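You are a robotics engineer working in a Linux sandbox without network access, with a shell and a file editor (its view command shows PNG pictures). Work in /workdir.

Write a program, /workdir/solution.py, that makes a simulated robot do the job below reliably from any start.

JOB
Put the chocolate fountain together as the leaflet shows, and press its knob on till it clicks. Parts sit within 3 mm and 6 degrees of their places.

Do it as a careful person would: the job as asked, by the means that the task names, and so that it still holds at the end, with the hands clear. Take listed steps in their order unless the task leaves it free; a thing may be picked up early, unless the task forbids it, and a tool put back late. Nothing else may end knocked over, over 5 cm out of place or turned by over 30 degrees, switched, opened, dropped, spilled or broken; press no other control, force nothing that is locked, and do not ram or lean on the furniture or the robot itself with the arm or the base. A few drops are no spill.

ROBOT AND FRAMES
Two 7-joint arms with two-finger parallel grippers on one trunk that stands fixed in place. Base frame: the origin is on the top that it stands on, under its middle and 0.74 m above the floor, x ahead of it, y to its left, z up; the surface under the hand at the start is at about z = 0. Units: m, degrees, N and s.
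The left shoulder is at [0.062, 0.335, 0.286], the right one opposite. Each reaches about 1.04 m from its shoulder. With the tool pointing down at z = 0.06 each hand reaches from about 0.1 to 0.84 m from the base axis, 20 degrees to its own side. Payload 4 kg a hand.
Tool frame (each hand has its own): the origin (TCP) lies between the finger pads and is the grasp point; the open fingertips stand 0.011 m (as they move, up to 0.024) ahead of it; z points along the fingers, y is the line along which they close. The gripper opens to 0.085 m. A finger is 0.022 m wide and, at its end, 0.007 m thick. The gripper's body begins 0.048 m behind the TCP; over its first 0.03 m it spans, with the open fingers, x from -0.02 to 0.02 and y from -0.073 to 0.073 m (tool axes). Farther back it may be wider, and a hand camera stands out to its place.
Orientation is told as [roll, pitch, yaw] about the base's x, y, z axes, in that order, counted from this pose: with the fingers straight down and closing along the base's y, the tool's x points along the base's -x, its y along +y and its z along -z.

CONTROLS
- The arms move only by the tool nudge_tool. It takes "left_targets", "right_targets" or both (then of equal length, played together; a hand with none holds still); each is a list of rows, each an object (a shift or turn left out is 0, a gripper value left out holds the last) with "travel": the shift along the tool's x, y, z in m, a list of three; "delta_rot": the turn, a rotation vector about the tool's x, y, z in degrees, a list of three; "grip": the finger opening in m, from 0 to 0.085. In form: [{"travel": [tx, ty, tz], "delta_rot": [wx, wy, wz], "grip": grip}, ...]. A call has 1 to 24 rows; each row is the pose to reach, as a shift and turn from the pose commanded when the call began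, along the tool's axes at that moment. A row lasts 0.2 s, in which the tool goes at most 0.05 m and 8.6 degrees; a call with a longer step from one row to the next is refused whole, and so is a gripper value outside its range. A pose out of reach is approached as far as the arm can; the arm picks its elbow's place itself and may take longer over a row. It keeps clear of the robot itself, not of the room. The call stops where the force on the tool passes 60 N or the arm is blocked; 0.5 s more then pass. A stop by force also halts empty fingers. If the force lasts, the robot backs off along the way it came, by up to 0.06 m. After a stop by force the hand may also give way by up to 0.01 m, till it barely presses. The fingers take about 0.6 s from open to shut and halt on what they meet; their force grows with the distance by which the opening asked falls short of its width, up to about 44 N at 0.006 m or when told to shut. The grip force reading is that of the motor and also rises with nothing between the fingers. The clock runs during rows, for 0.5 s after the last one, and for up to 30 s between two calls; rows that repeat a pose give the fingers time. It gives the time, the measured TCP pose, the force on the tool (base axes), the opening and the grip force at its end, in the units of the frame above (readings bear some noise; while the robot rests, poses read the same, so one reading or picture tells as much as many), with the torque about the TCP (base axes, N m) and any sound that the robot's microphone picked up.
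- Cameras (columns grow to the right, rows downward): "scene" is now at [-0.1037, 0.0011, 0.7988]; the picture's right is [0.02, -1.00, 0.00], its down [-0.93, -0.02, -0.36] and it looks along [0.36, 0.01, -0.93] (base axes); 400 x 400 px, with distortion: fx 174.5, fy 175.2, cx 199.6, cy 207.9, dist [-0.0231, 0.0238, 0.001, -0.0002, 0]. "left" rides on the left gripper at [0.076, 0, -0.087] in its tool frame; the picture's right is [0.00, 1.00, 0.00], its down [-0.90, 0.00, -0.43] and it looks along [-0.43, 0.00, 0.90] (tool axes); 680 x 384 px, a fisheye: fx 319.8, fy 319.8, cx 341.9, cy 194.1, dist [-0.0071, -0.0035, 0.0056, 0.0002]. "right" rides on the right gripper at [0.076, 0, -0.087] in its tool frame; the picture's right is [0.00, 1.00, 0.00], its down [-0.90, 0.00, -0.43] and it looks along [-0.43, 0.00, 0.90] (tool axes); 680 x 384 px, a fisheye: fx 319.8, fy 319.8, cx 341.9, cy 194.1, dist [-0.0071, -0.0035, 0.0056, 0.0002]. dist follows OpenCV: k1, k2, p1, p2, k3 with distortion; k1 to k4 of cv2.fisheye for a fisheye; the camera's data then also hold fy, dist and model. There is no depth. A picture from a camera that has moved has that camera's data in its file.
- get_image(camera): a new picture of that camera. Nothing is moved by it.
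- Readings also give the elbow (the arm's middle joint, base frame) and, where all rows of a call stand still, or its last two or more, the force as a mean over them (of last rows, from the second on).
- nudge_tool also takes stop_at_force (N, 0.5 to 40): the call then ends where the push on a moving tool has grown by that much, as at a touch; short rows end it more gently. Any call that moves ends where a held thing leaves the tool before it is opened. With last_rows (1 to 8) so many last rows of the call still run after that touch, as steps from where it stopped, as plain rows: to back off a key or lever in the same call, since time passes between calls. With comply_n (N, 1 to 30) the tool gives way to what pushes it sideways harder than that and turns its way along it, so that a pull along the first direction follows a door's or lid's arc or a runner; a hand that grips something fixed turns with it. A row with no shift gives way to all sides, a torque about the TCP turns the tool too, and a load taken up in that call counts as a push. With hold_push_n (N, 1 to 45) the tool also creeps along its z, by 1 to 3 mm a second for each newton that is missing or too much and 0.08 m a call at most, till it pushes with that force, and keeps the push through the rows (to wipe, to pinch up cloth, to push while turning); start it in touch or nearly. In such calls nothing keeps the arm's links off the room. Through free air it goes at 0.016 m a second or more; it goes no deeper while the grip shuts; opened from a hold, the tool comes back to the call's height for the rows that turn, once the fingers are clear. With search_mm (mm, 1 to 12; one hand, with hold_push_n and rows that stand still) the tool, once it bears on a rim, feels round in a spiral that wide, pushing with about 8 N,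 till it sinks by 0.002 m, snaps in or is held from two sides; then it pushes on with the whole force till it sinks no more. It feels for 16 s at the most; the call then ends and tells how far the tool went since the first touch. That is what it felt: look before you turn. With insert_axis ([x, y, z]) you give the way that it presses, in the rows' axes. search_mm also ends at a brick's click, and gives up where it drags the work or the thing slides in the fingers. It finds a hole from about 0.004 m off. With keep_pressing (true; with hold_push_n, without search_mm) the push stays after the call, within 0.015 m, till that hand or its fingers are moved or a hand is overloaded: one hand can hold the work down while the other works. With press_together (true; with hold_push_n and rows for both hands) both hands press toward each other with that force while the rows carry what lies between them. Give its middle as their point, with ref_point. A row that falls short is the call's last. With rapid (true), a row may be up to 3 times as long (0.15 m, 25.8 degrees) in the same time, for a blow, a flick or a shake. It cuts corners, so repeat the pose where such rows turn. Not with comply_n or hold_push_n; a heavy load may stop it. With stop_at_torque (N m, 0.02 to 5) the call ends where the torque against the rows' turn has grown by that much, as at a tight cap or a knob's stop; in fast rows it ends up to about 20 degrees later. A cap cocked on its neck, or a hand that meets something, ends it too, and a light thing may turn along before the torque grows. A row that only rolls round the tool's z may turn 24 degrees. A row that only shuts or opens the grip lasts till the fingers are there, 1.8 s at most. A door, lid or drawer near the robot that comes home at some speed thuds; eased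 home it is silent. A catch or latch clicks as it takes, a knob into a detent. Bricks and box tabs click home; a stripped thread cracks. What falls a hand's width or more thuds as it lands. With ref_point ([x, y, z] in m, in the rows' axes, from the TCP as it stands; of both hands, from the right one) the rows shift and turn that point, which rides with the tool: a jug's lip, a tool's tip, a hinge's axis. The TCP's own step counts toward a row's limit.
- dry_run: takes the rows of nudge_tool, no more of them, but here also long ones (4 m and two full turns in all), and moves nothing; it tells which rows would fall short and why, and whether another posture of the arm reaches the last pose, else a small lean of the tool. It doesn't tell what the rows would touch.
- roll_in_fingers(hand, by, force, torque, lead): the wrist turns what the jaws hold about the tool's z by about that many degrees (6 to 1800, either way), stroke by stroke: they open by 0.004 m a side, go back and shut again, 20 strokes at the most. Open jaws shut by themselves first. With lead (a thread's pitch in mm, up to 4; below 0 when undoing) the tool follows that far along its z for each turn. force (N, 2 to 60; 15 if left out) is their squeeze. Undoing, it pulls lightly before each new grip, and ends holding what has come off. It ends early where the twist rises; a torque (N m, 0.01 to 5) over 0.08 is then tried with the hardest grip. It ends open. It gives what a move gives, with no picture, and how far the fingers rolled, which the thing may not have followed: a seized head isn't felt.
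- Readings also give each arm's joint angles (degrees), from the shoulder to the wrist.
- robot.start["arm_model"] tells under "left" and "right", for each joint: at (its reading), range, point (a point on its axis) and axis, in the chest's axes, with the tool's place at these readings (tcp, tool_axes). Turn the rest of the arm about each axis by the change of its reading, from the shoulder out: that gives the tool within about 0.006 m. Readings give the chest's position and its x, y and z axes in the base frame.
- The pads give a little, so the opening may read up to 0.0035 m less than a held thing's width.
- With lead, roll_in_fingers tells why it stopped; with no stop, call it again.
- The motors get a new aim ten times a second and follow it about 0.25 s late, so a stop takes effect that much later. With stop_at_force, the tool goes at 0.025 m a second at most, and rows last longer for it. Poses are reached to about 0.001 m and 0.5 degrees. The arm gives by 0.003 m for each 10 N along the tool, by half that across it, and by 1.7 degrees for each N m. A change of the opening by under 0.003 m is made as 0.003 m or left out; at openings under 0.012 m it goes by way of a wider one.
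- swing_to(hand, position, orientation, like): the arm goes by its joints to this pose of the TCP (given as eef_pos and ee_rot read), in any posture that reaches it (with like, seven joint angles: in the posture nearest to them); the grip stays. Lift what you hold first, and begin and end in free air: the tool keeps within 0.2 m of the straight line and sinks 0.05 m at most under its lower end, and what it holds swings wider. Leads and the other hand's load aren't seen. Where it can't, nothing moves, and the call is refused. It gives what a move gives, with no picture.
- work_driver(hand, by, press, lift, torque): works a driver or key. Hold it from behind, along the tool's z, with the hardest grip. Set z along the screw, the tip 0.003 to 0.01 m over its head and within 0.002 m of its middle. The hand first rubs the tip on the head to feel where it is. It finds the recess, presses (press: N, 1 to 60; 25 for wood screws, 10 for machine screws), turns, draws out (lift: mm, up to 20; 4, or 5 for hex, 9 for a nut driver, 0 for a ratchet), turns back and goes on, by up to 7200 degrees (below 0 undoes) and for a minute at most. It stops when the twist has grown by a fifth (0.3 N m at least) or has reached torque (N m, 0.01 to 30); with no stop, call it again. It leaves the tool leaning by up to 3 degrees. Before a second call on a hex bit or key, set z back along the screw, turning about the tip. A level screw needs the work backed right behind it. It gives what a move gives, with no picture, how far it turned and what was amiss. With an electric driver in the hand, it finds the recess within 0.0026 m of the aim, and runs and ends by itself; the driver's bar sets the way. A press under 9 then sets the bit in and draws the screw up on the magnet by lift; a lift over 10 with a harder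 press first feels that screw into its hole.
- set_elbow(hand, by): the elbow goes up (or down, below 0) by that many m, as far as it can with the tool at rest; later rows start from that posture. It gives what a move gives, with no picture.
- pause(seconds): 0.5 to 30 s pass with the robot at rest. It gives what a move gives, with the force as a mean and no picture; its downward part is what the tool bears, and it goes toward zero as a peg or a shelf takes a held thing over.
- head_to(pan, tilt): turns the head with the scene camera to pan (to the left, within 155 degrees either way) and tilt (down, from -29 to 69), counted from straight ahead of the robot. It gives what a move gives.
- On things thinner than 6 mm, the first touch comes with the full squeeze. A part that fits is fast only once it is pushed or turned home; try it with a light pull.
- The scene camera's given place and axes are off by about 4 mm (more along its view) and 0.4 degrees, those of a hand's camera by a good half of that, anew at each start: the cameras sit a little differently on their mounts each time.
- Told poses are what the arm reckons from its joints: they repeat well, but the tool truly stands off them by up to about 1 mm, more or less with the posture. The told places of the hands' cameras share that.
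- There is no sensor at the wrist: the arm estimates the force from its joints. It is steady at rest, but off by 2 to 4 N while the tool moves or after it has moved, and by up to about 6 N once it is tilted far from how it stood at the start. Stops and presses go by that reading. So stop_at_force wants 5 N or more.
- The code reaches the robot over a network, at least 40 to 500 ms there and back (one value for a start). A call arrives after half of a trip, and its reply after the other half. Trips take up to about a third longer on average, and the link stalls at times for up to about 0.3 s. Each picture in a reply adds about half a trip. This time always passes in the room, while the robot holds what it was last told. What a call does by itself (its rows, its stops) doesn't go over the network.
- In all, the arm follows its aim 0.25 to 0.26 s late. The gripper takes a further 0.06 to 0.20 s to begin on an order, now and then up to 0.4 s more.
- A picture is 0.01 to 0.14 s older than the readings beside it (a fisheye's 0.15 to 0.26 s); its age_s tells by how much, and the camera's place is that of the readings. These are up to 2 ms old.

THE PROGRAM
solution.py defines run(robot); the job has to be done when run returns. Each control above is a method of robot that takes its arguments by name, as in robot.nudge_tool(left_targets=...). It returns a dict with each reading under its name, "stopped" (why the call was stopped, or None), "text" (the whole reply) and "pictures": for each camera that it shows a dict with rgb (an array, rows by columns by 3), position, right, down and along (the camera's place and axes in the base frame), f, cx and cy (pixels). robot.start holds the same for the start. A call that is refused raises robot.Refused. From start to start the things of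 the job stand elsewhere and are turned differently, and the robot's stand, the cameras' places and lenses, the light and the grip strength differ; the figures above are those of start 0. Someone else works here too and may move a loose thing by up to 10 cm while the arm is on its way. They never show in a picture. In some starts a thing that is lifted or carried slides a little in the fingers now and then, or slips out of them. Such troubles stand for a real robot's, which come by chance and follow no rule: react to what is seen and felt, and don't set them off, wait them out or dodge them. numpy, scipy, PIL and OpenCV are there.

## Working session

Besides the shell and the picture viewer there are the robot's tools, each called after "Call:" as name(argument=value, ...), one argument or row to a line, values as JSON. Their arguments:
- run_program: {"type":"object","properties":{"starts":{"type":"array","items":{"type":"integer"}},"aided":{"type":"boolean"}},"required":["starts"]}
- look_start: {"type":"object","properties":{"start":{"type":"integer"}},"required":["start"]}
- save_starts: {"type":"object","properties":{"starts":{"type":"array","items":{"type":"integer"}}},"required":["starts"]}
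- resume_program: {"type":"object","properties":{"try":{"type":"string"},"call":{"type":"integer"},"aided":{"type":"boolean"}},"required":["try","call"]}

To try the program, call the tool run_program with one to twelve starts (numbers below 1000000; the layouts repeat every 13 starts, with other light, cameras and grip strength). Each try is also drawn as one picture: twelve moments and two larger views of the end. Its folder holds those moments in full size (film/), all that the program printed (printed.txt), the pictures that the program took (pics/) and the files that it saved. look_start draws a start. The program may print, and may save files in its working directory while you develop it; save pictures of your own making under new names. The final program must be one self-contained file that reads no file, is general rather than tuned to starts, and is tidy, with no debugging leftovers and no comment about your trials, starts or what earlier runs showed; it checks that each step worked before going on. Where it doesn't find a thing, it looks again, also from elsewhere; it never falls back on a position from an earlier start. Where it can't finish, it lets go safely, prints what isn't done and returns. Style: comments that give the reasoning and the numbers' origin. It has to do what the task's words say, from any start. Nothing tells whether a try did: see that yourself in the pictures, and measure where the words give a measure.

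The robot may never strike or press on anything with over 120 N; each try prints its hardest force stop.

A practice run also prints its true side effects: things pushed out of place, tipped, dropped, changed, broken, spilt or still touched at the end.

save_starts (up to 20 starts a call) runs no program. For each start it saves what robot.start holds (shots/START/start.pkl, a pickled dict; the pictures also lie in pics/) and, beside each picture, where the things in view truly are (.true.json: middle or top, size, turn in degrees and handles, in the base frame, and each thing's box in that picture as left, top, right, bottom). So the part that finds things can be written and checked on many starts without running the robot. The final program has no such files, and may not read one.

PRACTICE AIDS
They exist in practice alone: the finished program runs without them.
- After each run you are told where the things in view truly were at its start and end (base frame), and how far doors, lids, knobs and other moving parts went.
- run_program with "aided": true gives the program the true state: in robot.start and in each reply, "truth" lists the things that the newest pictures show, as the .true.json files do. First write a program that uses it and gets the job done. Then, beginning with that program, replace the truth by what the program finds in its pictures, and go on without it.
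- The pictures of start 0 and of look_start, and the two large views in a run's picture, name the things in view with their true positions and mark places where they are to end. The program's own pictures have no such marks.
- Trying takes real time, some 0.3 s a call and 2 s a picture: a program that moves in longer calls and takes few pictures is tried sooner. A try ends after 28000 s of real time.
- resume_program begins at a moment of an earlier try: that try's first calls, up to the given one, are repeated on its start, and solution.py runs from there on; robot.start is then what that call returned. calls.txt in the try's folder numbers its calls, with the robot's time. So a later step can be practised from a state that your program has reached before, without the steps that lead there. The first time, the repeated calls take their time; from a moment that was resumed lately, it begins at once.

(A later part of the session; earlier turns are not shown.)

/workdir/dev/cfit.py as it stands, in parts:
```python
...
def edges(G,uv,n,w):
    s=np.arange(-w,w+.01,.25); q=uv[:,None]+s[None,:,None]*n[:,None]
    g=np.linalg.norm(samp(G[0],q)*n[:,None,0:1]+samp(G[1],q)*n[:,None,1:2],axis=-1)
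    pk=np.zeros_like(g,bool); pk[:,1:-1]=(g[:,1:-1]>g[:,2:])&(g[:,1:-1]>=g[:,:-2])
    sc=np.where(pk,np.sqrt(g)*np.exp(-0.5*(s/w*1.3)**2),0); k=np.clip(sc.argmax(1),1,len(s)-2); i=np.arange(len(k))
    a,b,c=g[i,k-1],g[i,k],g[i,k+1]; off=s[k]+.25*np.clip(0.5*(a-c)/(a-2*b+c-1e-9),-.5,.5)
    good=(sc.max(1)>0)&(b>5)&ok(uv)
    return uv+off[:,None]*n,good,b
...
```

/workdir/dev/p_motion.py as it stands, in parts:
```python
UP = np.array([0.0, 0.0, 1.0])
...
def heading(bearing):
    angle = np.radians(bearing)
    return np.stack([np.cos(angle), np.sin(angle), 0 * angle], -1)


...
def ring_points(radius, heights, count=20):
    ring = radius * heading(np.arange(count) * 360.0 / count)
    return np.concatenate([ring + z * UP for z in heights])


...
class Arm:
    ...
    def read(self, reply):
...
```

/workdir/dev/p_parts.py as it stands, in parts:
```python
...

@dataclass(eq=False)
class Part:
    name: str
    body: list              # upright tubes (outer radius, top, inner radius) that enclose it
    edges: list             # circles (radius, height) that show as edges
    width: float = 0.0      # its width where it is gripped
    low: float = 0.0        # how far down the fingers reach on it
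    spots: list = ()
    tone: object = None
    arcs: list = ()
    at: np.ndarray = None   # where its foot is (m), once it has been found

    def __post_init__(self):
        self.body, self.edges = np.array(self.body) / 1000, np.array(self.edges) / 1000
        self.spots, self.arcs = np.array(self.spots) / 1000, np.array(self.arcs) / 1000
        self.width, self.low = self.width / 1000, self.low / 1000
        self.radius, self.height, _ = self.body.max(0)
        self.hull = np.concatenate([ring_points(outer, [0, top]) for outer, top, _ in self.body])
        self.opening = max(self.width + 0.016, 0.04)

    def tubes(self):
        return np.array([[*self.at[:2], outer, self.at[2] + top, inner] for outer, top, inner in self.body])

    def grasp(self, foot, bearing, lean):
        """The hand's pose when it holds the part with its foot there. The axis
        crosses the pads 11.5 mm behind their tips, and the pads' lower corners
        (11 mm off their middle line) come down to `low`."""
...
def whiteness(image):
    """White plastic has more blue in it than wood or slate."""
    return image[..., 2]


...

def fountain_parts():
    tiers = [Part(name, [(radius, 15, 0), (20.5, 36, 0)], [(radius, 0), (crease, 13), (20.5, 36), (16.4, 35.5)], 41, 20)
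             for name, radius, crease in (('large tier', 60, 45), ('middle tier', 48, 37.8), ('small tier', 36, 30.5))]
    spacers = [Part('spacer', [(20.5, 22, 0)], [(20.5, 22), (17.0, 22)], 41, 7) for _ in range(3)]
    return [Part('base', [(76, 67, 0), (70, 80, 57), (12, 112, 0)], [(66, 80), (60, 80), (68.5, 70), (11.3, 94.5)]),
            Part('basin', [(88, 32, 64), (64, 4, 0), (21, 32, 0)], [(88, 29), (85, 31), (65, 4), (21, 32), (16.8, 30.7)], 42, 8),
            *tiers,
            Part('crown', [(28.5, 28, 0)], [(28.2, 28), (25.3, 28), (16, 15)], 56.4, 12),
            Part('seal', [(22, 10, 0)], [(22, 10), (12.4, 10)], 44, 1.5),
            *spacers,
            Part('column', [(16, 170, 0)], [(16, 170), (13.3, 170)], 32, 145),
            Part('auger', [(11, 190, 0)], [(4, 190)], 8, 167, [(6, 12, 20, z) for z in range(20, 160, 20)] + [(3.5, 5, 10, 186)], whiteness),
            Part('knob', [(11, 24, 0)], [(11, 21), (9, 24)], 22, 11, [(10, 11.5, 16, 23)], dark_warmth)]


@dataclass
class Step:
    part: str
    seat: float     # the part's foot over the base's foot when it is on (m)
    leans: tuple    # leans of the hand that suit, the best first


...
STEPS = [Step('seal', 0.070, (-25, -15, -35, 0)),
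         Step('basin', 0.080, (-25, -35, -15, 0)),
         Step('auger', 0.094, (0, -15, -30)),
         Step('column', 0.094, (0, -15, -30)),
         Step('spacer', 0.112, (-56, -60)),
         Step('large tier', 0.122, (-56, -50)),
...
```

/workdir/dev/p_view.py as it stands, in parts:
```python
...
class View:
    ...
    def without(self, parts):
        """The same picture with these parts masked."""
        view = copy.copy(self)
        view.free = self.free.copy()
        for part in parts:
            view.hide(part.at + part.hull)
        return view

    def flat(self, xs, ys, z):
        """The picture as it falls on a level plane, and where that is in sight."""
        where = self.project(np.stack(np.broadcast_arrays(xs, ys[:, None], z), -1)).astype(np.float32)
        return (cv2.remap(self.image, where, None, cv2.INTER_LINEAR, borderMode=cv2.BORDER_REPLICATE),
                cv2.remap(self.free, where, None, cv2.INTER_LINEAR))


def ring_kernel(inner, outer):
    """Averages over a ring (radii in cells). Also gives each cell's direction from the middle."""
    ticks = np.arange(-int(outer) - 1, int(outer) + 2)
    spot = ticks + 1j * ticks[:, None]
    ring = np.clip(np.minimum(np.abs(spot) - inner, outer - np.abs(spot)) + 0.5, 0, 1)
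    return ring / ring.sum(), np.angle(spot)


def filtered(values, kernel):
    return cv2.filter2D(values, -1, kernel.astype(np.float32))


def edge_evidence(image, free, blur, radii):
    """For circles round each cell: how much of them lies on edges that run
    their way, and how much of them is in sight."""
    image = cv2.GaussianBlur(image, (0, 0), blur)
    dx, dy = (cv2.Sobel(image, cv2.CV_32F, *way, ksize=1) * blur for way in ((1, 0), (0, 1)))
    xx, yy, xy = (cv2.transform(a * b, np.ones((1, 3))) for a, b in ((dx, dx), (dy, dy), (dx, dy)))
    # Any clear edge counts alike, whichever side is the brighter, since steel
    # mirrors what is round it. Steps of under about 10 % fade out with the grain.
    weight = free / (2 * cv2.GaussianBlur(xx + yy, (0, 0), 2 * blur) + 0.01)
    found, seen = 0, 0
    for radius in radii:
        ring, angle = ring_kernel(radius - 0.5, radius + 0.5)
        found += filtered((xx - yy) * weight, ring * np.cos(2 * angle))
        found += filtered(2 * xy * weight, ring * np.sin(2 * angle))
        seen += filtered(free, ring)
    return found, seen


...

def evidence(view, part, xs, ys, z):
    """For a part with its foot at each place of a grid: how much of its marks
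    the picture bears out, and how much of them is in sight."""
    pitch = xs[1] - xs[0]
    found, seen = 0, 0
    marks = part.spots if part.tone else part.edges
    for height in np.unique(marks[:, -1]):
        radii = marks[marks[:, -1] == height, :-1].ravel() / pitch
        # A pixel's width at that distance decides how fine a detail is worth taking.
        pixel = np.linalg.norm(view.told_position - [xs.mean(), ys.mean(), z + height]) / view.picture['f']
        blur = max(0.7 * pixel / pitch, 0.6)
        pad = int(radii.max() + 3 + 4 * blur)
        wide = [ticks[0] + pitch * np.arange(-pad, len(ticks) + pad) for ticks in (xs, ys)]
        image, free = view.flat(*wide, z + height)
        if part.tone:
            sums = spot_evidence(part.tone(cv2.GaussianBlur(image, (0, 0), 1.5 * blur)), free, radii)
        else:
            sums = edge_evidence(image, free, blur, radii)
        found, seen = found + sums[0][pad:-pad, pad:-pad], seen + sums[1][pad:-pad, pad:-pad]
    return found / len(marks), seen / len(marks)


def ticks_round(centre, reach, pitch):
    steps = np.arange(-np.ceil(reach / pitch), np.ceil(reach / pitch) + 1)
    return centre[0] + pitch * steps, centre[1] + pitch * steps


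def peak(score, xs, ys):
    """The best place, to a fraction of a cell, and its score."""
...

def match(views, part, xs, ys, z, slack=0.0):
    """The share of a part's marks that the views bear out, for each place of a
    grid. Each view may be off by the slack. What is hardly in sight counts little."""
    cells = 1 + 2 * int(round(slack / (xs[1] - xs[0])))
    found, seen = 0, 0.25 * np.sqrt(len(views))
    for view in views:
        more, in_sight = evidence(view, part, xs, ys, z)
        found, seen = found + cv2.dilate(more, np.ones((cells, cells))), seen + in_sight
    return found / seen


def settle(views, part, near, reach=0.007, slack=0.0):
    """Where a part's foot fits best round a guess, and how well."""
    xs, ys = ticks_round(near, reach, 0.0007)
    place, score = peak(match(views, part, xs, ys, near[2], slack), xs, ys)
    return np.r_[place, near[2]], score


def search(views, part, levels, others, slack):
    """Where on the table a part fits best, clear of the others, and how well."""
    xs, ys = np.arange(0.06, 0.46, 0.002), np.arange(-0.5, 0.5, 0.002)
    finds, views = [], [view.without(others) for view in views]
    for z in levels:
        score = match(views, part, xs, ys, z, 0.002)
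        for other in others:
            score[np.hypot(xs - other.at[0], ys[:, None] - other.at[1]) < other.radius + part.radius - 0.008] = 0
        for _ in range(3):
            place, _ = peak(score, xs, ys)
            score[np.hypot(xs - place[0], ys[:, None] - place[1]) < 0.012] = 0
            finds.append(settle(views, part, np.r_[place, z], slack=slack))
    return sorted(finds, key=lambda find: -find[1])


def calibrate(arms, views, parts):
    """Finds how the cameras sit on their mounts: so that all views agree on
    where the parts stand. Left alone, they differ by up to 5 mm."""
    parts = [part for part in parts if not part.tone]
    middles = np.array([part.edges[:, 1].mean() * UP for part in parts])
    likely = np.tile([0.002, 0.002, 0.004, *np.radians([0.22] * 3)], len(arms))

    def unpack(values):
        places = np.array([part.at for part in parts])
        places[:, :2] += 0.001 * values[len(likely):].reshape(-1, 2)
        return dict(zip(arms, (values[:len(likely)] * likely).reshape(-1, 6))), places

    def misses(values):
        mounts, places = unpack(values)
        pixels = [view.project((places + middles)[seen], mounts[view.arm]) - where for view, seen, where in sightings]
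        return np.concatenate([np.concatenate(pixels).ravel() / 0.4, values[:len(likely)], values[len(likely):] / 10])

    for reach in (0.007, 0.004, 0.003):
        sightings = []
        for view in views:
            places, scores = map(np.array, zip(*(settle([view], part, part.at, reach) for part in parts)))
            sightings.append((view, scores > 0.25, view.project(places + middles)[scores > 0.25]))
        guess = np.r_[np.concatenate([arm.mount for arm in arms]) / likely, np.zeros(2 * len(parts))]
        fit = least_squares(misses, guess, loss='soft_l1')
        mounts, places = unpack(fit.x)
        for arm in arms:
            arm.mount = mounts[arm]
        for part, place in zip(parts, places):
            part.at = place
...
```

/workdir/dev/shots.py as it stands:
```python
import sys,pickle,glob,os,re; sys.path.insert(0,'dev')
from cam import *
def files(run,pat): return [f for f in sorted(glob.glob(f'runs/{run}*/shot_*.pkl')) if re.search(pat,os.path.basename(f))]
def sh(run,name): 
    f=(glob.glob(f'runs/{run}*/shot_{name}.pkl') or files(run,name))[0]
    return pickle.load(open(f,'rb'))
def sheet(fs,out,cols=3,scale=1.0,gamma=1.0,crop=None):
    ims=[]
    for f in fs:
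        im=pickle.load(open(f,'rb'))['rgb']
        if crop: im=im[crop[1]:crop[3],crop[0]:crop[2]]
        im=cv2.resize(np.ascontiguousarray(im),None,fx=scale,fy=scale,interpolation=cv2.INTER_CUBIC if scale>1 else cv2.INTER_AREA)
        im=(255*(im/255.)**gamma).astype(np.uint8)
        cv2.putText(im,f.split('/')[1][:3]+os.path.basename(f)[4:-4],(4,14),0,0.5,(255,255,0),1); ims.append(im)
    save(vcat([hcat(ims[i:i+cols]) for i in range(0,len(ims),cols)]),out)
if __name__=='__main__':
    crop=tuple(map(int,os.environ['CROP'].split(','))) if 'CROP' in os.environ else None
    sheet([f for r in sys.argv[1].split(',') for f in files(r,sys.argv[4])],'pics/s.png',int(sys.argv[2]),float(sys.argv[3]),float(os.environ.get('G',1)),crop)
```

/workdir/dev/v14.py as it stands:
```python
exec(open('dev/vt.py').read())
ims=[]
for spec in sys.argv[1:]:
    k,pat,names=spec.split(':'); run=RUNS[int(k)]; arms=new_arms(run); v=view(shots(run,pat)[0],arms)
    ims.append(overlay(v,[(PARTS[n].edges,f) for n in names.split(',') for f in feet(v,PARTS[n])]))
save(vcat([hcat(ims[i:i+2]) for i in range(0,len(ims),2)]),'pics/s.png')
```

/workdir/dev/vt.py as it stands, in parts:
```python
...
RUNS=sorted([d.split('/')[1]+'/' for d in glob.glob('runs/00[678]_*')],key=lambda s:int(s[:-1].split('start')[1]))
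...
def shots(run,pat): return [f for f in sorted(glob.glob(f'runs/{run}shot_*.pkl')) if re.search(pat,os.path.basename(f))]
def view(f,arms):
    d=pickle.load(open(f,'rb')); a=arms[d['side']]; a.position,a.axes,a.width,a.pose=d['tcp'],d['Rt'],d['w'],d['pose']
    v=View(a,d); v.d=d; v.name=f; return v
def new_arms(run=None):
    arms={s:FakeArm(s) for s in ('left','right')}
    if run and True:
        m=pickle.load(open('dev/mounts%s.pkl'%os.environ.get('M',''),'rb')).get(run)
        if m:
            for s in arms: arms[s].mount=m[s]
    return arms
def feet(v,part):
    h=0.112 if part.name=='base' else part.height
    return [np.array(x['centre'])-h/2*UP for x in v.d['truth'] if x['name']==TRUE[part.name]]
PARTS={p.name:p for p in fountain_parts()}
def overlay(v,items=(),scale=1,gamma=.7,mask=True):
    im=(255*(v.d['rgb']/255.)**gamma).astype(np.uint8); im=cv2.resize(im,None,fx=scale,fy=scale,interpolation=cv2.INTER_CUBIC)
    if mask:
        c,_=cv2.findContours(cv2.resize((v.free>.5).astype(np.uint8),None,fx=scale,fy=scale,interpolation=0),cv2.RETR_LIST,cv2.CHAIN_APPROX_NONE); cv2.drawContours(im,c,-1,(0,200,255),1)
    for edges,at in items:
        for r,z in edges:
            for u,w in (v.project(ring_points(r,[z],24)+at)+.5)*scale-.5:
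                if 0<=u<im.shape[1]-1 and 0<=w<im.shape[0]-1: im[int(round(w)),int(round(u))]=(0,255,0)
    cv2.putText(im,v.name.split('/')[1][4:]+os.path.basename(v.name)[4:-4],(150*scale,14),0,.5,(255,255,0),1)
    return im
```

```bash
cd /workdir; python3 - <<'E'
s=open('dev/p_view.py').read()
i=s.index("def edge_evidence"); j=s.index("def ticks_round")
s=s[:i]+'''def edge_evidence(image, free, blur, radii, facing=None):
    """For circles round each cell: how much of them lies on edges that run
    their way, and how much of them is in sight. With `facing` (a direction, in
    radians) only their half on that side counts."""
    image = cv2.GaussianBlur(image, (0, 0), blur)
    dx, dy = (cv2.Sobel(image, cv2.CV_32F, *way, ksize=1) * blur for way in ((1, 0), (0, 1)))
    xx, yy, xy = (cv2.transform(a * b, np.ones((1, 3))) for a, b in ((dx, dx), (dy, dy), (dx, dy)))
    # Any clear edge counts alike, whichever side is the brighter, since steel
    # mirrors what is round it. Steps of under about 10 % fade out with the grain.
    weight = free / (2 * cv2.GaussianBlur(xx + yy, (0, 0), 2 * blur) + 0.01)
    sums = 0
    for radius in radii:
        ring, angle = ring_kernel(radius - 0.5, radius + 0.5)
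        if facing is not None:
            ring = 2 * ring * (np.cos(angle - facing) > 0)
        found = filtered((xx - yy) * weight, ring * np.cos(2 * angle)) + filtered(2 * xy * weight, ring * np.sin(2 * angle))
        sums = sums + np.array([found, filtered(free, ring)])
    return sums


def spot_evidence(tone, free, radii):
    """For a disc round each cell: how clearly its tone stands out from a ring
    round it, against the unevenness of both, and how much of it is in sight."""
    means, unevenness = [], 0.03 ** 2
    for inner, outer in ((radii[1], radii[2]), (-1, radii[0])):
        ring, _ = ring_kernel(inner, outer)
        seen, total, squares = (filtered(free * tone ** power, ring) for power in range(3))
        means.append(total / (seen + 1e-3))
        unevenness = unevenness + np.abs(squares / (seen + 1e-3) - means[-1] ** 2)
    step = means[1] - means[0]
    return np.array([seen * step / np.sqrt(step ** 2 + 16 * unevenness), seen])


def evidence(view, marks, xs, ys, z):
    """For a part with its foot at each place of a grid: how much of its marks
    the picture bears out, and how much of them is in sight."""
    pitch = xs[1] - xs[0]
    sums = 0
    for mark in marks:
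        radii, height = np.array(mark.radii) / 1000 / pitch, z + mark.height / 1000
        to_camera = view.told_position - [xs.mean(), ys.mean(), height]
        # A pixel's width at that distance decides how fine a detail is worth taking.
        blur = max(0.7 * np.linalg.norm(to_camera) / view.picture['f'] / pitch, 0.6)
        pad = int(radii.max() + 3 + 4 * blur)
        image, free = view.flat(*(ticks[0] + pitch * np.arange(-pad, len(ticks) + pad) for ticks in (xs, ys)), height)
        if mark.tone:
            more = spot_evidence(mark.tone(cv2.GaussianBlur(image, (0, 0), 1.5 * blur)), free, radii)
        else:
            more = edge_evidence(image, free, blur, radii, np.arctan2(*to_camera[1::-1]) if mark.near_half else None)
        sums = sums + more[:, pad:-pad, pad:-pad]
    return sums / sum(1 if mark.tone else len(mark.radii) for mark in marks)


'''+s[j:]
s=s.replace("def match(views, part,","def match(views, marks,").replace("evidence(view, part, xs, ys, z)\n        found","evidence(view, marks, xs, ys, z)\n        found")
s=s.replace("def settle(views, part,","def settle(views, marks,").replace("match(views, part, xs, ys, near","match(views, marks, xs, ys, near")
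s=s.replace("match(views, part, xs, ys, z, 0.002)","match(views, part.marks, xs, ys, z, 0.002)").replace("settle(views, part, np.r_","settle(views, part.marks, np.r_")
s=s.replace("if not part.tone]","if part.radius > 0.012]").replace("part.edges[:, 1].mean() * UP","np.mean([mark.height for mark in part.marks]) / 1000 * UP").replace("settle([view], part, part.at","settle([view], part.marks, part.at")
open('dev/p_view.py','w').write(s)
s=open('dev/p_parts.py').read()
i=s.index("@dataclass(eq=False)"); j=s.index("    def tubes")
s=s[:i]+'''@dataclass
class Mark:
    """What shows of a part at one height: edges that are circles of these radii,
    or with `tone` a disc (first radius) that stands out from a ring round it."""
    height: float
    radii: tuple
    tone: object = None
    near_half: bool = False     # the part itself hides the far half


@dataclass(eq=False)
class Part:
    name: str
    body: list              # upright tubes (outer radius, top, inner radius) that enclose it
    marks: list
    width: float = 0.0      # its width where it is gripped
    low: float = 0.0        # how far down the fingers reach on it
    at: np.ndarray = None   # where its foot is (m), once it has been found

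    def __post_init__(self):
        self.body, self.width, self.low = np.array(self.body) / 1000, self.width / 1000, self.low / 1000
        self.radius, self.height, _ = self.body.max(0)
        self.hull = np.concatenate([ring_points(outer, [0, top]) for outer, top, _ in self.body])
        self.opening = max(self.width + 0.016, 0.04)

'''+s[j:]
i=s.index("def fountain_parts"); j=s.index("@dataclass\nclass Step")
s=s[:i]+'''def fountain_parts():
    """All parts, the easiest to make out first."""
    tiers = [Part(name, [(radius, 15, 0), (20.5, 36, 0)],
                  [Mark(0, (radius,)), Mark(13, (crease,)), Mark(35.8, (20.5, 16.4))], 41, 20)
             for name, radius, crease in (('large tier', 60, 45), ('middle tier', 48, 37.8), ('small tier', 36, 30.5))]
    spacers = [Part('spacer', [(20.5, 22, 0)], [Mark(22, (20.5, 17))], 41, 7) for _ in range(3)]
    return [Part('base', [(76, 67, 0), (70, 80, 57), (12, 112, 0)],
                 [Mark(70, (68.5,)), Mark(80, (66, 60)), Mark(94.5, (11.3,))]),
            Part('basin', [(88, 32, 64), (64, 4, 0), (21, 32, 0)],
                 [Mark(4, (65,)), Mark(29, (88,)), Mark(31.2, (85, 21, 16.8))], 42, 8),
            *tiers,
            Part('crown', [(28.5, 28, 0)], [Mark(15, (16,)), Mark(28, (28.2, 25.3))], 56.4, 12),
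            Part('seal', [(22, 10, 0)], [Mark(10, (22, 12.4))], 44, 1.5),
            *spacers,
            Part('column', [(16, 170, 0)], [Mark(170, (16, 13.3))], 32, 145),
            Part('auger', [(11, 190, 0)],
                 [Mark(z, (6, 12, 20), whiteness) for z in (30, 80, 130)] + [Mark(190, (4,))], 8, 167),
            Part('knob', [(11, 24, 0)], [Mark(23, (10, 11.5, 16), dark_warmth)], 22, 11)]


'''+s[j:]
open('dev/p_parts.py','w').write(s)
s=open('dev/vt.py').read()
s=s.replace("        for r,z in edges:\n","        for r,z in [(r/1000,m.height/1000) for m in edges for r in m.radii]:\n")
open('dev/vt.py','w').write(s)
E
sed -i 's/PARTS\[n\].edges/PARTS[n].marks/' dev/v14.py
cat > dev/v16.py <<'E'
exec(open('dev/vt.py').read())
def trial(name,marks,pats,reach=.009,hide=None):
  p=PARTS[name]
  for pat in pats:
    r=[]
    for run in RUNS:
        if 'start1/' in run: continue
        arms=new_arms(run); V=[view(f,arms) for f in shots(run,pat)][:4]
        if not V: continue
        if 'survey' not in pat and '|' not in pat: V=V[-1:]
        v=V[0]; ft=feet(v,p)
        if not ft: continue
        ft=min(ft,key=lambda a:np.linalg.norm(a-v.d['tcp']))
        if '|' in pat:
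            for w in V[1:]: w.told_position=w.told_position-(w.d['tcp']-v.d['tcp'])
        xs,ys=ticks_round(ft,.025,.0007); sc=match(V,marks,xs,ys,ft[2]); d=np.hypot(xs-ft[0],ys[:,None]-ft[1])
        at,s=peak(np.where(d<reach,sc,0),xs,ys); out=heading(v.d['pose'][3])[:2]; e=(at-ft[:2])*1000
        r.append((e@out,e@[-out[1],out[0]],s,sc[d>.005].max(),int(run.split('start')[1][:-1])))
    r=np.array(r); k=np.argmax(np.hypot(r[:,0],r[:,1]))
    print('  %-22s n%2d out %5.1f +-%.1f side %5.1f +-%.1f  worst %s s%d | score min %.2f (s%d) med %.2f | false max %.2f, ratio max %.2f'%(pat,len(r),r[:,0].mean(),r[:,0].std(),r[:,1].mean(),r[:,1].std(),r[k,:2].round(1),r[k,4],r[:,2].min(),r[r[:,2].argmin(),4],np.median(r[:,2]),r[:,3].max(),(r[:,3]/r[:,2]).max()))
exec(sys.argv[1])
E
python3 dev/v16.py "
P=['00[0-3]_survey','auger_look','auger_at','auger_gate','auger_after','column_gate','knob_gate']
for m in (PARTS['auger'].marks,[Mark(190,(4,))],[Mark(189.5,(3.7,))],[Mark(190,(3.3,4.5,8),whiteness)],[Mark(190,(4,)),Mark(190,(3.3,4.5,8),whiteness)]):
    print(m); trial('auger',m,P)
" | cut -c1-200
```

```text
[Mark(height=30, radii=(6, 12, 20), tone=<function whiteness at 0x7f1e31a36480>, near_half=False), Mark(height=80, radii=(6, 12, 20), tone=<function whiteness at 0x7f1e31a36480>, near_half=False), Mar
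  00[0-3]_survey         n16 out   0.1 +-0.5 side  -0.7 +-0.6  worst [ 1.1 -1.4] s14 | score min 0.25 (s12) med 0.27 | false max 0.23, ratio max 0.85
  auger_look             n16 out  -0.2 +-1.4 side  -1.1 +-1.4  worst [-4.7 -6.1] s8 | score min 0.22 (s12) med 0.26 | false max 0.25, ratio max 1.00
  auger_at               n16 out   2.5 +-3.6 side  -1.5 +-1.7  worst [ 8.2 -0.1] s7 | score min 0.19 (s12) med 0.22 | false max 0.23, ratio max 1.10
  auger_gate             n16 out   2.7 +-3.3 side  -3.0 +-1.5  worst [ 7.9 -2.7] s3 | score min 0.17 (s12) med 0.22 | false max 0.26, ratio max 1.02
  auger_after            n16 out  -0.4 +-1.6 side  -1.0 +-1.4  worst [-6.  -5.7] s9 | score min 0.16 (s7) med 0.22 | false max 0.22, ratio max 1.09
  column_gate            n16 out  -1.7 +-1.8 side  -1.5 +-1.7  worst [-3.7 -3.3] s4 | score min 0.23 (s0) med 0.26 | false max 0.28, ratio max 1.00
  knob_gate              n16 out  -7.9 +-1.0 side   0.6 +-2.2  worst [-4.5  7.3] s2 | score min 0.10 (s13) med 0.13 | false max 0.25, ratio max 2.10
[Mark(height=190, radii=(4,), tone=None, near_half=False)]
  00[0-3]_survey         n16 out   0.0 +-0.5 side  -0.7 +-0.6  worst [-0.  -1.6] s2 | score min 0.26 (s5) med 0.31 | false max 0.15, ratio max 0.54
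  auger_look             n16 out   0.2 +-0.7 side  -0.6 +-0.6  worst [-0.2 -2. ] s13 | score min 0.23 (s12) med 0.32 | false max 0.25, ratio max 0.94
  auger_at               n16 out  -0.0 +-2.2 side   0.5 +-1.6  worst [-6.4  3.6] s13 | score min 0.15 (s2) med 0.21 | false max 0.40, ratio max 2.36
  auger_gate             n16 out   0.7 +-3.7 side   1.9 +-3.7  worst [-5.3  6.9] s15 | score min 0.15 (s5) med 0.21 | false max 0.40, ratio max 2.41
  auger_after            n16 out  -0.2 +-1.1 side  -0.2 +-2.2  worst [-3.7  7.6] s12 | score min 0.18 (s9) med 0.26 | false max 0.31, ratio max 1.46
  column_gate            n16 out   1.2 +-2.4 side   2.2 +-4.3  worst [4.4 6.3] s3 | score min 0.19 (s12) med 0.25 | false max 0.28, ratio max 1.27
  knob_gate              n16 out   0.6 +-1.3 side  -0.3 +-0.6  worst [ 3.3 -1.4] s9 | score min 0.30 (s9) med 0.37 | false max 0.31, ratio max 0.92
[Mark(height=189.5, radii=(3.7,), tone=None, near_half=False)]
  00[0-3]_survey         n16 out  -0.2 +-0.5 side  -0.5 +-0.6  worst [-1.2 -1.3] s0 | score min 0.27 (s13) med 0.36 | false max 0.14, ratio max 0.48
  auger_look             n16 out  -0.5 +-0.7 side  -0.7 +-0.7  worst [-2.5 -0.8] s0 | score min 0.30 (s12) med 0.36 | false max 0.25, ratio max 0.76
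  auger_at               n16 out   0.3 +-3.9 side   0.5 +-2.1  worst [8.7 0.3] s12 | score min 0.15 (s4) med 0.22 | false max 0.38, ratio max 1.92
  auger_gate             n16 out  -0.0 +-3.5 side   1.6 +-3.5  worst [-5.3  6.8] s15 | score min 0.17 (s5) med 0.23 | false max 0.42, ratio max 2.33
  auger_after            n16 out  -0.8 +-1.1 side  -0.3 +-2.1  worst [-4.1  7.2] s12 | score min 0.22 (s9) med 0.29 | false max 0.32, ratio max 1.29
  column_gate            n16 out   0.6 +-2.0 side   1.9 +-4.2  worst [3.1 7.2] s10 | score min 0.18 (s12) med 0.25 | false max 0.28, ratio max 1.18
  knob_gate              n16 out   0.8 +-1.2 side  -0.2 +-0.5  worst [ 3.4 -0.9] s9 | score min 0.29 (s9) med 0.43 | false max 0.32, ratio max 0.92
[Mark(height=190, radii=(3.3, 4.5, 8), tone=<function whiteness at 0x7f1e31a36480>, near_half=False)]
  00[0-3]_survey         n16 out  -0.0 +-0.5 side  -0.9 +-0.6  worst [-0.4 -1.8] s11 | score min 0.24 (s14) med 0.27 | false max 0.21, ratio max 0.78
  auger_look             n16 out   0.1 +-0.8 side  -0.5 +-0.7  worst [ 2.  -1.4] s11 | score min 0.30 (s12) med 0.35 | false max 0.32, ratio max 0.91
  auger_at               n16 out   1.2 +-2.7 side  -2.3 +-2.9  worst [ 2.5 -8.1] s13 | score min 0.14 (s13) med 0.25 | false max 0.38, ratio max 1.72
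  auger_gate             n16 out  -6.4 +-3.1 side  -0.6 +-1.0  worst [-8.6 -0.3] s0 | score min 0.12 (s4) med 0.18 | false max 0.41, ratio max 2.12
  auger_after            n16 out   2.7 +-2.7 side  -3.2 +-1.9  worst [ 5.6 -5.8] s8 | score min 0.18 (s12) med 0.25 | false max 0.30, ratio max 1.19
  column_gate            n16 out   0.1 +-2.1 side  -2.8 +-1.7  worst [ 2.5 -5.1] s3 | score min 0.20 (s8) med 0.23 | false max 0.25, ratio max 1.04
  knob_gate              n16 out   0.7 +-1.2 side  -0.1 +-0.6  worst [ 3.1 -1.3] s9 | score min 0.35 (s4) med 0.40 | false max 0.32, ratio max 0.83
[Mark(height=190, radii=(4,), tone=None, near_half=False), Mark(height=190, radii=(3.3, 4.5, 8), tone=<function whiteness at 0x7f1e31a36480>, near_half=False)]
  00[0-3]_survey         n16 out   0.0 +-0.5 side  -0.7 +-0.6  worst [-0.  -1.6] s2 | score min 0.26 (s14) med 0.29 | false max 0.16, ratio max 0.55
  auger_look             n16 out   0.1 +-0.7 side  -0.6 +-0.7  worst [-2.  -0.8] s0 | score min 0.26 (s12) med 0.33 | false max 0.27, ratio max 0.86
  auger_at               n16 out   1.4 +-2.4 side  -2.0 +-2.4  worst [ 2.8 -7.7] s6 | score min 0.10 (s13) med 0.19 | false max 0.30, ratio max 2.06
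  auger_gate             n16 out  -5.3 +-4.0 side  -0.8 +-1.7  worst [-8.7 -0.3] s0 | score min 0.12 (s7) med 0.15 | false max 0.32, ratio max 1.55
  auger_after            n16 out   0.9 +-2.1 side  -1.7 +-1.9  worst [ 5.7 -5.7] s8 | score min 0.19 (s12) med 0.24 | false max 0.26, ratio max 1.28
  column_gate            n16 out  -0.9 +-2.3 side  -2.5 +-1.8  worst [ 2.  -5.2] s3 | score min 0.18 (s3) med 0.22 | false max 0.24, ratio max 1.13
  knob_gate              n16 out   0.6 +-1.3 side  -0.2 +-0.6  worst [ 3.3 -1.3] s9 | score min 0.33 (s9) med 0.38 | false max 0.23, ratio max 0.65
```

```bash
cd /workdir; cat > /tmp/e.py <<'E'
P=['00[0-3]_survey','auger_look','auger_at','auger_gate','auger_after','column_gate','knob_gate']
w=lambda im: 2.5*im[...,2]-1.5*im[...,0]
tip=[Mark(189.7,(3.7,)),Mark(189.7,(3.3,4.5,8),w)]
A=[tip+[Mark(z,(7,11.5,17),w) for z in (50,130)], tip[:1]+[Mark(z,(7,11.5,17),w) for z in (50,130)], tip]
k=int(os.environ['K'])
if k==0:
  for m in A: print('-'); trial('auger',m,P)
else:
  for r in (8,9,10):
    print(r); trial('auger',[Mark(0,(r,),near_half=True)],['auger_lifted','auger_gate','auger_hover','auger_(gate|hover)'],.012)
  print('col'); trial('column',[Mark(0,(16,),near_half=True)],['column_lifted','column_gate','column_hover','column_(gate|hover)'],.012)
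E
(K=0 python3 dev/v16.py "$(cat /tmp/e.py)" > /tmp/a.txt & K=1 python3 dev/v16.py "$(cat /tmp/e.py)" > /tmp/b.txt; wait); cat /tmp/a.txt /tmp/b.txt
```

```text
-
  00[0-3]_survey         n16 out  -0.1 +-0.5 side  -0.5 +-0.6  worst [-1.1 -1.3] s0 | score min 0.23 (s13) med 0.26 | false max 0.17, ratio max 0.67
  auger_look             n16 out  -0.3 +-0.7 side  -0.7 +-0.7  worst [-2.2 -1. ] s0 | score min 0.24 (s7) med 0.28 | false max 0.23, ratio max 0.84
  auger_at               n16 out   1.6 +-2.7 side  -1.2 +-0.8  worst [ 6.8 -1.9] s16 | score min 0.16 (s12) med 0.19 | false max 0.22, ratio max 1.00
  auger_gate             n16 out  -0.2 +-5.1 side  -2.2 +-1.6  worst [-8.6 -0.2] s0 | score min 0.12 (s12) med 0.17 | false max 0.21, ratio max 1.11
  auger_after            n16 out  -0.4 +-0.7 side  -0.8 +-0.8  worst [-2.9 -1.5] s0 | score min 0.16 (s9) med 0.21 | false max 0.17, ratio max 0.94
  column_gate            n16 out  -1.5 +-1.7 side  -2.4 +-1.8  worst [-3.5 -4.2] s4 | score min 0.21 (s12) med 0.23 | false max 0.23, ratio max 1.00
  knob_gate              n16 out   0.7 +-1.2 side  -0.1 +-0.5  worst [ 3.3 -0.8] s9 | score min 0.11 (s9) med 0.16 | false max 0.17, ratio max 1.32
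-
  00[0-3]_survey         n16 out  -0.2 +-0.5 side  -0.5 +-0.6  worst [-1.1 -1.3] s0 | score min 0.22 (s13) med 0.25 | false max 0.17, ratio max 0.72
  auger_look             n16 out  -0.3 +-0.7 side  -0.7 +-0.7  worst [-2.3 -1.1] s0 | score min 0.19 (s7) med 0.26 | false max 0.23, ratio max 0.99
  auger_at               n16 out   4.3 +-2.9 side  -1.3 +-1.7  worst [8.6 0.3] s12 | score min 0.15 (s9) med 0.19 | false max 0.23, ratio max 1.33
  auger_gate             n16 out   1.0 +-2.6 side  -1.6 +-1.0  worst [ 5.3 -3.7] s13 | score min 0.17 (s12) med 0.20 | false max 0.23, ratio max 1.05
  auger_after            n16 out  -0.5 +-0.7 side  -0.8 +-0.8  worst [-2.9 -1.5] s0 | score min 0.17 (s9) med 0.22 | false max 0.20, ratio max 0.93
  column_gate            n16 out  -1.5 +-1.9 side  -1.6 +-2.1  worst [-3.9 -4.1] s4 | score min 0.20 (s7) med 0.24 | false max 0.24, ratio max 1.00
  knob_gate              n16 out  -7.1 +-2.6 side   0.2 +-1.9  worst [-4.5  7.4] s2 | score min 0.06 (s13) med 0.12 | false max 0.20, ratio max 3.02
-
  00[0-3]_survey         n16 out  -0.2 +-0.5 side  -0.5 +-0.6  worst [-1.1 -1.3] s0 | score min 0.27 (s13) med 0.32 | false max 0.16, ratio max 0.52
  auger_look             n16 out  -0.3 +-0.7 side  -0.7 +-0.7  worst [-2.2 -0.9] s0 | score min 0.32 (s11) med 0.36 | false max 0.30, ratio max 0.76
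  auger_at               n16 out   1.2 +-2.3 side  -1.8 +-2.3  worst [ 3.3 -7.4] s6 | score min 0.14 (s13) med 0.23 | false max 0.29, ratio max 1.31
  auger_gate             n16 out  -5.5 +-3.7 side  -0.1 +-1.7  worst [-8.7 -0.2] s0 | score min 0.12 (s7) med 0.16 | false max 0.30, ratio max 1.61
  auger_after            n16 out   0.8 +-2.4 side  -2.1 +-2.2  worst [ 5.7 -6.1] s14 | score min 0.18 (s12) med 0.25 | false max 0.25, ratio max 1.27
  column_gate            n16 out  -0.6 +-2.4 side  -2.9 +-2.1  worst [ 4.  -5.7] s3 | score min 0.18 (s8) med 0.21 | false max 0.25, ratio max 1.07
  knob_gate              n16 out   0.8 +-1.2 side  -0.2 +-0.5  worst [ 3.4 -1.1] s9 | score min 0.32 (s9) med 0.39 | false max 0.24, ratio max 0.70
8
  auger_lifted           n16 out   1.6 +-0.9 side  -0.3 +-0.9  worst [ 3.  -1.1] s11 | score min 0.53 (s3) med 0.59 | false max 0.34, ratio max 0.62
  auger_gate             n16 out   1.0 +-0.7 side  -0.4 +-0.9  worst [ 1.4 -1.8] s4 | score min 0.26 (s9) med 0.56 | false max 0.31, ratio max 0.88
  auger_hover            n16 out   3.7 +-3.7 side  -0.7 +-1.7  worst [11.3 -0.4] s8 | score min 0.34 (s9) med 0.47 | false max 0.49, ratio max 1.10
  auger_(gate|hover)     n16 out   1.1 +-0.8 side  -0.3 +-0.8  worst [ 1.7 -2. ] s13 | score min 0.27 (s9) med 0.52 | false max 0.28, ratio max 0.79
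9
  auger_lifted           n16 out   0.4 +-0.9 side  -0.2 +-0.8  worst [ 1.7 -1.3] s11 | score min 0.58 (s3) med 0.65 | false max 0.36, ratio max 0.59
  auger_gate             n16 out  -0.3 +-1.3 side  -0.1 +-0.9  worst [-4.9  1.8] s9 | score min 0.28 (s9) med 0.63 | false max 0.32, ratio max 0.94
  auger_hover            n16 out   2.7 +-3.9 side  -0.6 +-1.2  worst [10.3 -4.4] s9 | score min 0.36 (s9) med 0.56 | false max 0.63, ratio max 1.02
  auger_(gate|hover)     n16 out  -0.0 +-0.7 side  -0.2 +-0.8  worst [-2.1  0.4] s0 | score min 0.27 (s9) med 0.61 | false max 0.31, ratio max 0.80
10
  auger_lifted           n16 out  -0.9 +-0.9 side  -0.2 +-0.8  worst [-3.2 -0.2] s0 | score min 0.58 (s3) med 0.63 | false max 0.38, ratio max 0.60
  auger_gate             n16 out  -1.5 +-1.3 side  -0.0 +-1.0  worst [-6.1  1.8] s9 | score min 0.30 (s9) med 0.63 | false max 0.40, ratio max 1.00
  auger_hover            n16 out   0.7 +-4.0 side  -0.3 +-0.8  worst [10.9  0.2] s7 | score min 0.46 (s9) med 0.59 | false max 0.59, ratio max 1.00
  auger_(gate|hover)     n16 out  -1.2 +-0.7 side  -0.1 +-0.9  worst [-3.2  0.5] s0 | score min 0.33 (s9) med 0.63 | false max 0.33, ratio max 0.73
col
  column_lifted          n16 out  -1.6 +-0.7 side   0.2 +-0.9  worst [-2.8  0.4] s0 | score min 0.31 (s11) med 0.46 | false max 0.24, ratio max 0.70
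  column_gate            n16 out  -0.9 +-0.8 side   0.2 +-0.7  worst [-3.  -0.2] s0 | score min 0.33 (s4) med 0.43 | false max 0.23, ratio max 0.64
  column_hover           n16 out  -1.4 +-0.8 side   0.1 +-0.8  worst [-3.1  0.6] s0 | score min 0.40 (s3) med 0.48 | false max 0.24, ratio max 0.59
  column_(gate|hover)    n16 out  -1.2 +-0.9 side   0.2 +-0.8  worst [-3.4  0.2] s0 | score min 0.36 (s4) med 0.48 | false max 0.19, ratio max 0.44
```

```bash
cd /workdir; python3 - <<'E'
s=open('dev/p_parts.py').read()
s=s.replace("[Mark(z, (6, 12, 20), whiteness) for z in (30, 80, 130)] + [Mark(190, (4,))]","[Mark(189.7, (3.7,)), Mark(189.7, (3.3, 4.5, 8), whiteness),\n                  Mark(130, (7, 11.5, 17), whiteness), Mark(50, (7, 11.5, 17), whiteness)]")
s=s.replace('''    """White plastic has more blue in it than wood or slate."""
    return image[..., 2]''','''    """High for white plastic, and about equally low for bright but yellow wood and for slate."""
    return 2.5 * image[..., 2] - 1.5 * image[..., 0]''')
open('dev/p_parts.py','w').write(s)
E
cat > dev/v17.py <<'E'
exec(open('dev/vt.py').read())
R={}
for run in RUNS:
    if 'start1/' in run: continue
    arms=new_arms(run); G=shots(run,'_gate'); A=shots(run,'_after')
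    for k,(step,g,a) in enumerate(zip(STEPS,G,A)):
        p=PARTS[step.part]; v=view(a,arms); w=view(g,arms)
        T={x['name']:x for x in v.d['truth']}; b=T.get('fountain basin') if k>0 else T.get('chocolate fountain base')
        if not b: b=T['fountain column']
        seat=np.r_[b['centre'][:2],step.seat]
        at,s=settle([v],p.marks,seat,.004)
        p.at=min(feet(w,p) or [seat+1],key=lambda a:np.linalg.norm(a-w.d['tcp']))
        _,s0=settle([w.without([p])],p.marks,seat,.004)
        R.setdefault(k,[]).append((np.linalg.norm(at-seat)*1000,s,s0))
for k,r in R.items():
    r=np.array(r); print('%-12s'%STEPS[k].part,'off max %.1f'%r[:,0].max(),'after',np.sort(r[:,1])[[0,1,8]],'before',np.sort(r[:,2])[[8,-2,-1]])
E
python3 dev/v17.py;  CROP=190,0,490,300 G=.8 python3 dev/shots.py 008_start14 4 1.3 'after'
```

```text
seal         off max 2.3 after [0.4  0.41 0.48] before [0.18 0.2  0.2 ]
basin        off max 2.4 after [0.27 0.27 0.29] before [0.07 0.08 0.08]
auger        off max 4.2 after [0.16 0.18 0.21] before [0.   0.01 0.02]
column       off max 5.9 after [0.21 0.21 0.26] before [0.21 0.22 0.22]
spacer       off max 3.0 after [0.23 0.23 0.3 ] before [0. 0. 0.]
large tier   off max 3.6 after [0.24 0.24 0.26] before [0. 0. 0.]
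spacer       off max 2.5 after [0.22 0.25 0.32] before [0.08 0.14 0.14]
middle tier  off max 2.6 after [0.19 0.2  0.24] before [0.08 0.11 0.12]
spacer       off max 2.3 after [0.22 0.23 0.27] before [0.13 0.14 0.15]
small tier   off max 2.8 after [0.24 0.25 0.28] before [0.17 0.2  0.23]
crown        off max 3.0 after [0.36 0.37 0.41] before [0.14 0.17 0.17]
knob         off max 5.9 after [0.08 0.08 0.12] before [0.01 0.03 0.03]
```

View /workdir/pics/s.png

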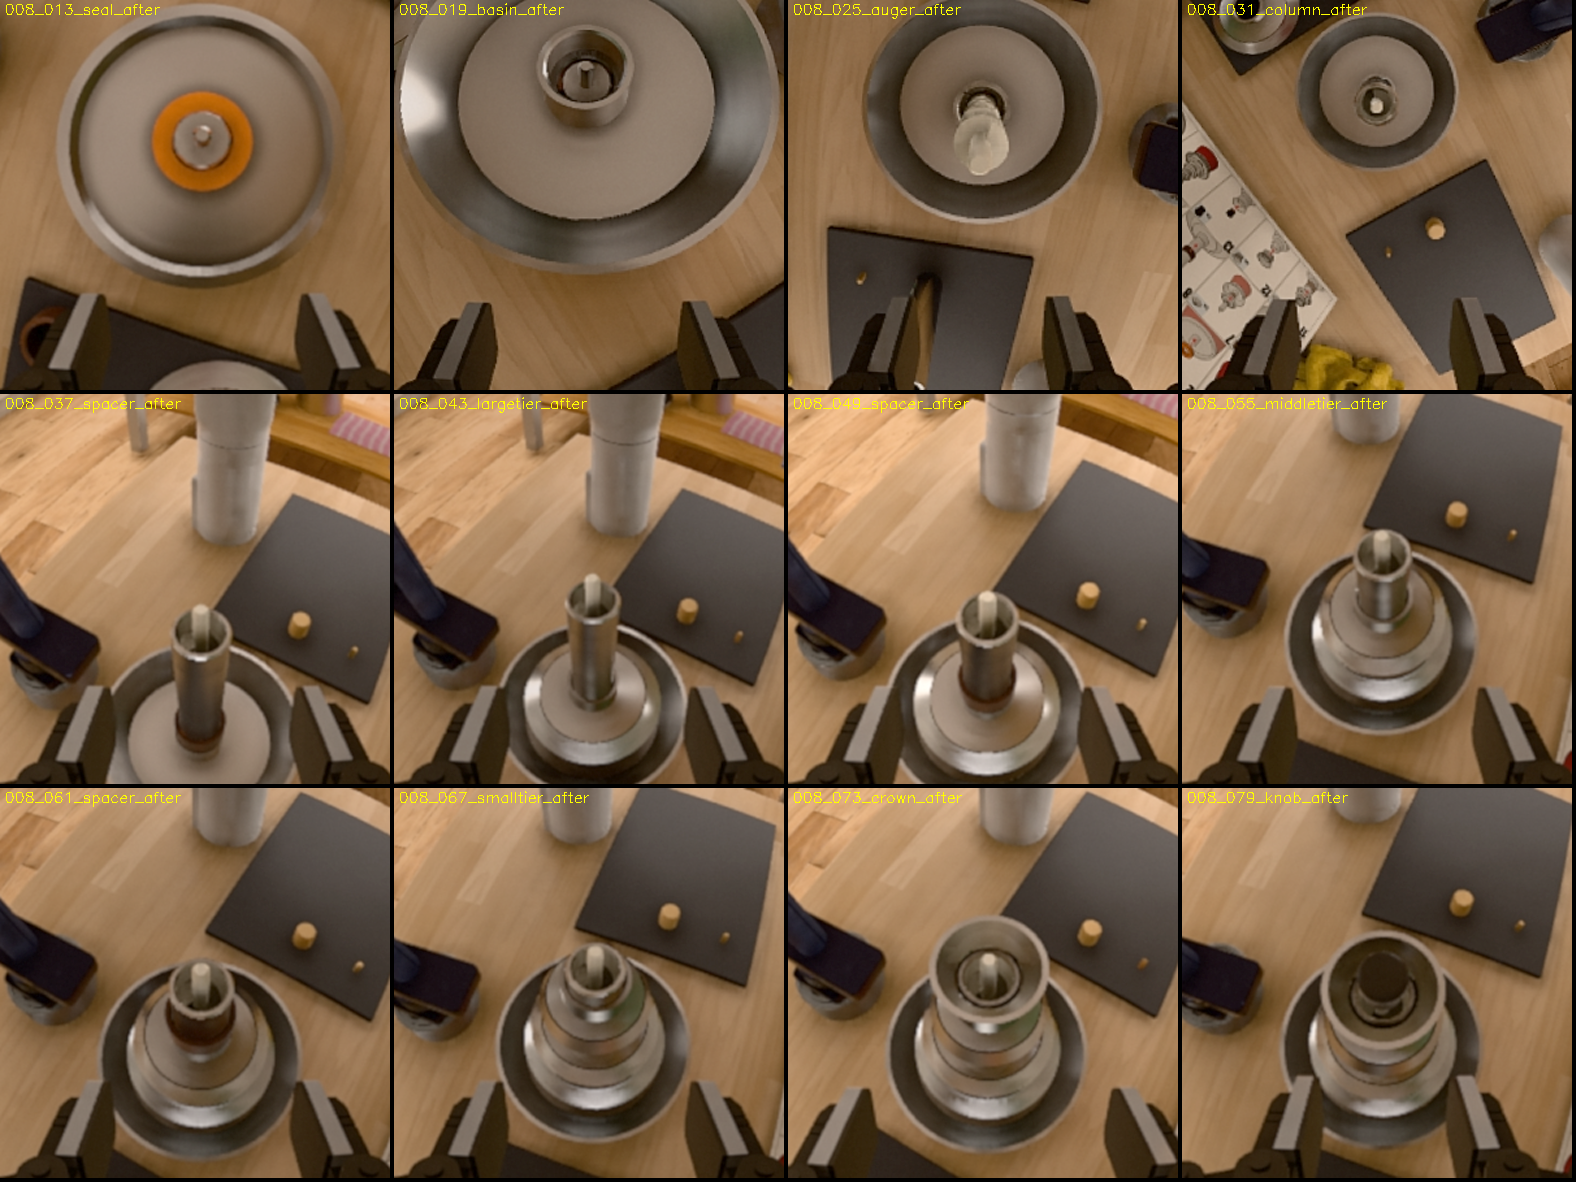

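```bash
cd /workdir
python3 - <<'E'
s=open('dev/p_view.py').read()
s=s.replace("    return sorted(finds, key=lambda find: -find[1])","    return max(finds, key=lambda find: find[1])")
s=s.replace("def search(views, part, levels, others, slack):","def search(views, part, levels, others, slack, ban=()):")
s=s.replace("        for _ in range(3):\n            place, _","        for b in ban: score[np.hypot(xs - b[0], ys[:, None] - b[1]) < 0.025] = 0\n        for _ in range(3):\n            place, _")
open('dev/p_view.py','w').write(s)
s=open('dev/p_parts.py').read()
s=s.replace("[Mark(23, (10, 11.5, 16), dark_warmth)]","[Mark(23, (10, 11.5, 16), dark_warmth), Mark(22, (10.8,))]")
open('dev/p_parts.py','w').write(s)
E
cat > dev/v18.py <<'E'
exec(open('dev/vt.py').read())
R={}
for run in RUNS[int(sys.argv[1])::2]:
    arms=new_arms(); V=[view(f,arms) for f in shots(run,'survey')]; parts=fountain_parts(); t=time.time(); done=[]
    for p in parts[:11]:
        p.at,s=search(V,p,[0] if p.name=='base' else [.01],done,.002); done.append(p); p.s0=s
    calibrate(list(arms.values()),V,done); done=[]
    for k,p in enumerate(parts):
        tr=np.array([f for v in V for f in feet(v,p)])
        lv=[0] if p.name=='base' else [0,.01]
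        p.at,s=search(V,p,lv,done,.0007); e=min(p.at-tr,key=np.linalg.norm)*1000
        fa,fs=search(V,p,lv,done,.0007,np.unique(tr,axis=0)); done.append(p)
        R.setdefault(k,[]).append((getattr(p,'s0',0),s,fs,np.linalg.norm(e),*fa*1000))
for k,r in R.items():
    r=np.array(r); print('%-12s'%parts[k].name,'uncal min %.2f true min %.2f med %.2f false max %.2f'%(r[:,0].min(),r[:,1].min(),np.median(r[:,1]),r[:,2].max()),r[r[:,2].argmax(),4:].round(),'err max %.1f'%r[:,3].max())
print(time.time()-t)
E
(timeout 570 python3 dev/v18.py 0 > /tmp/a.txt & timeout 570 python3 dev/v18.py 1 > /tmp/b.txt; wait); cat /tmp/a.txt /tmp/b.txt
```

```text
(no output)
```

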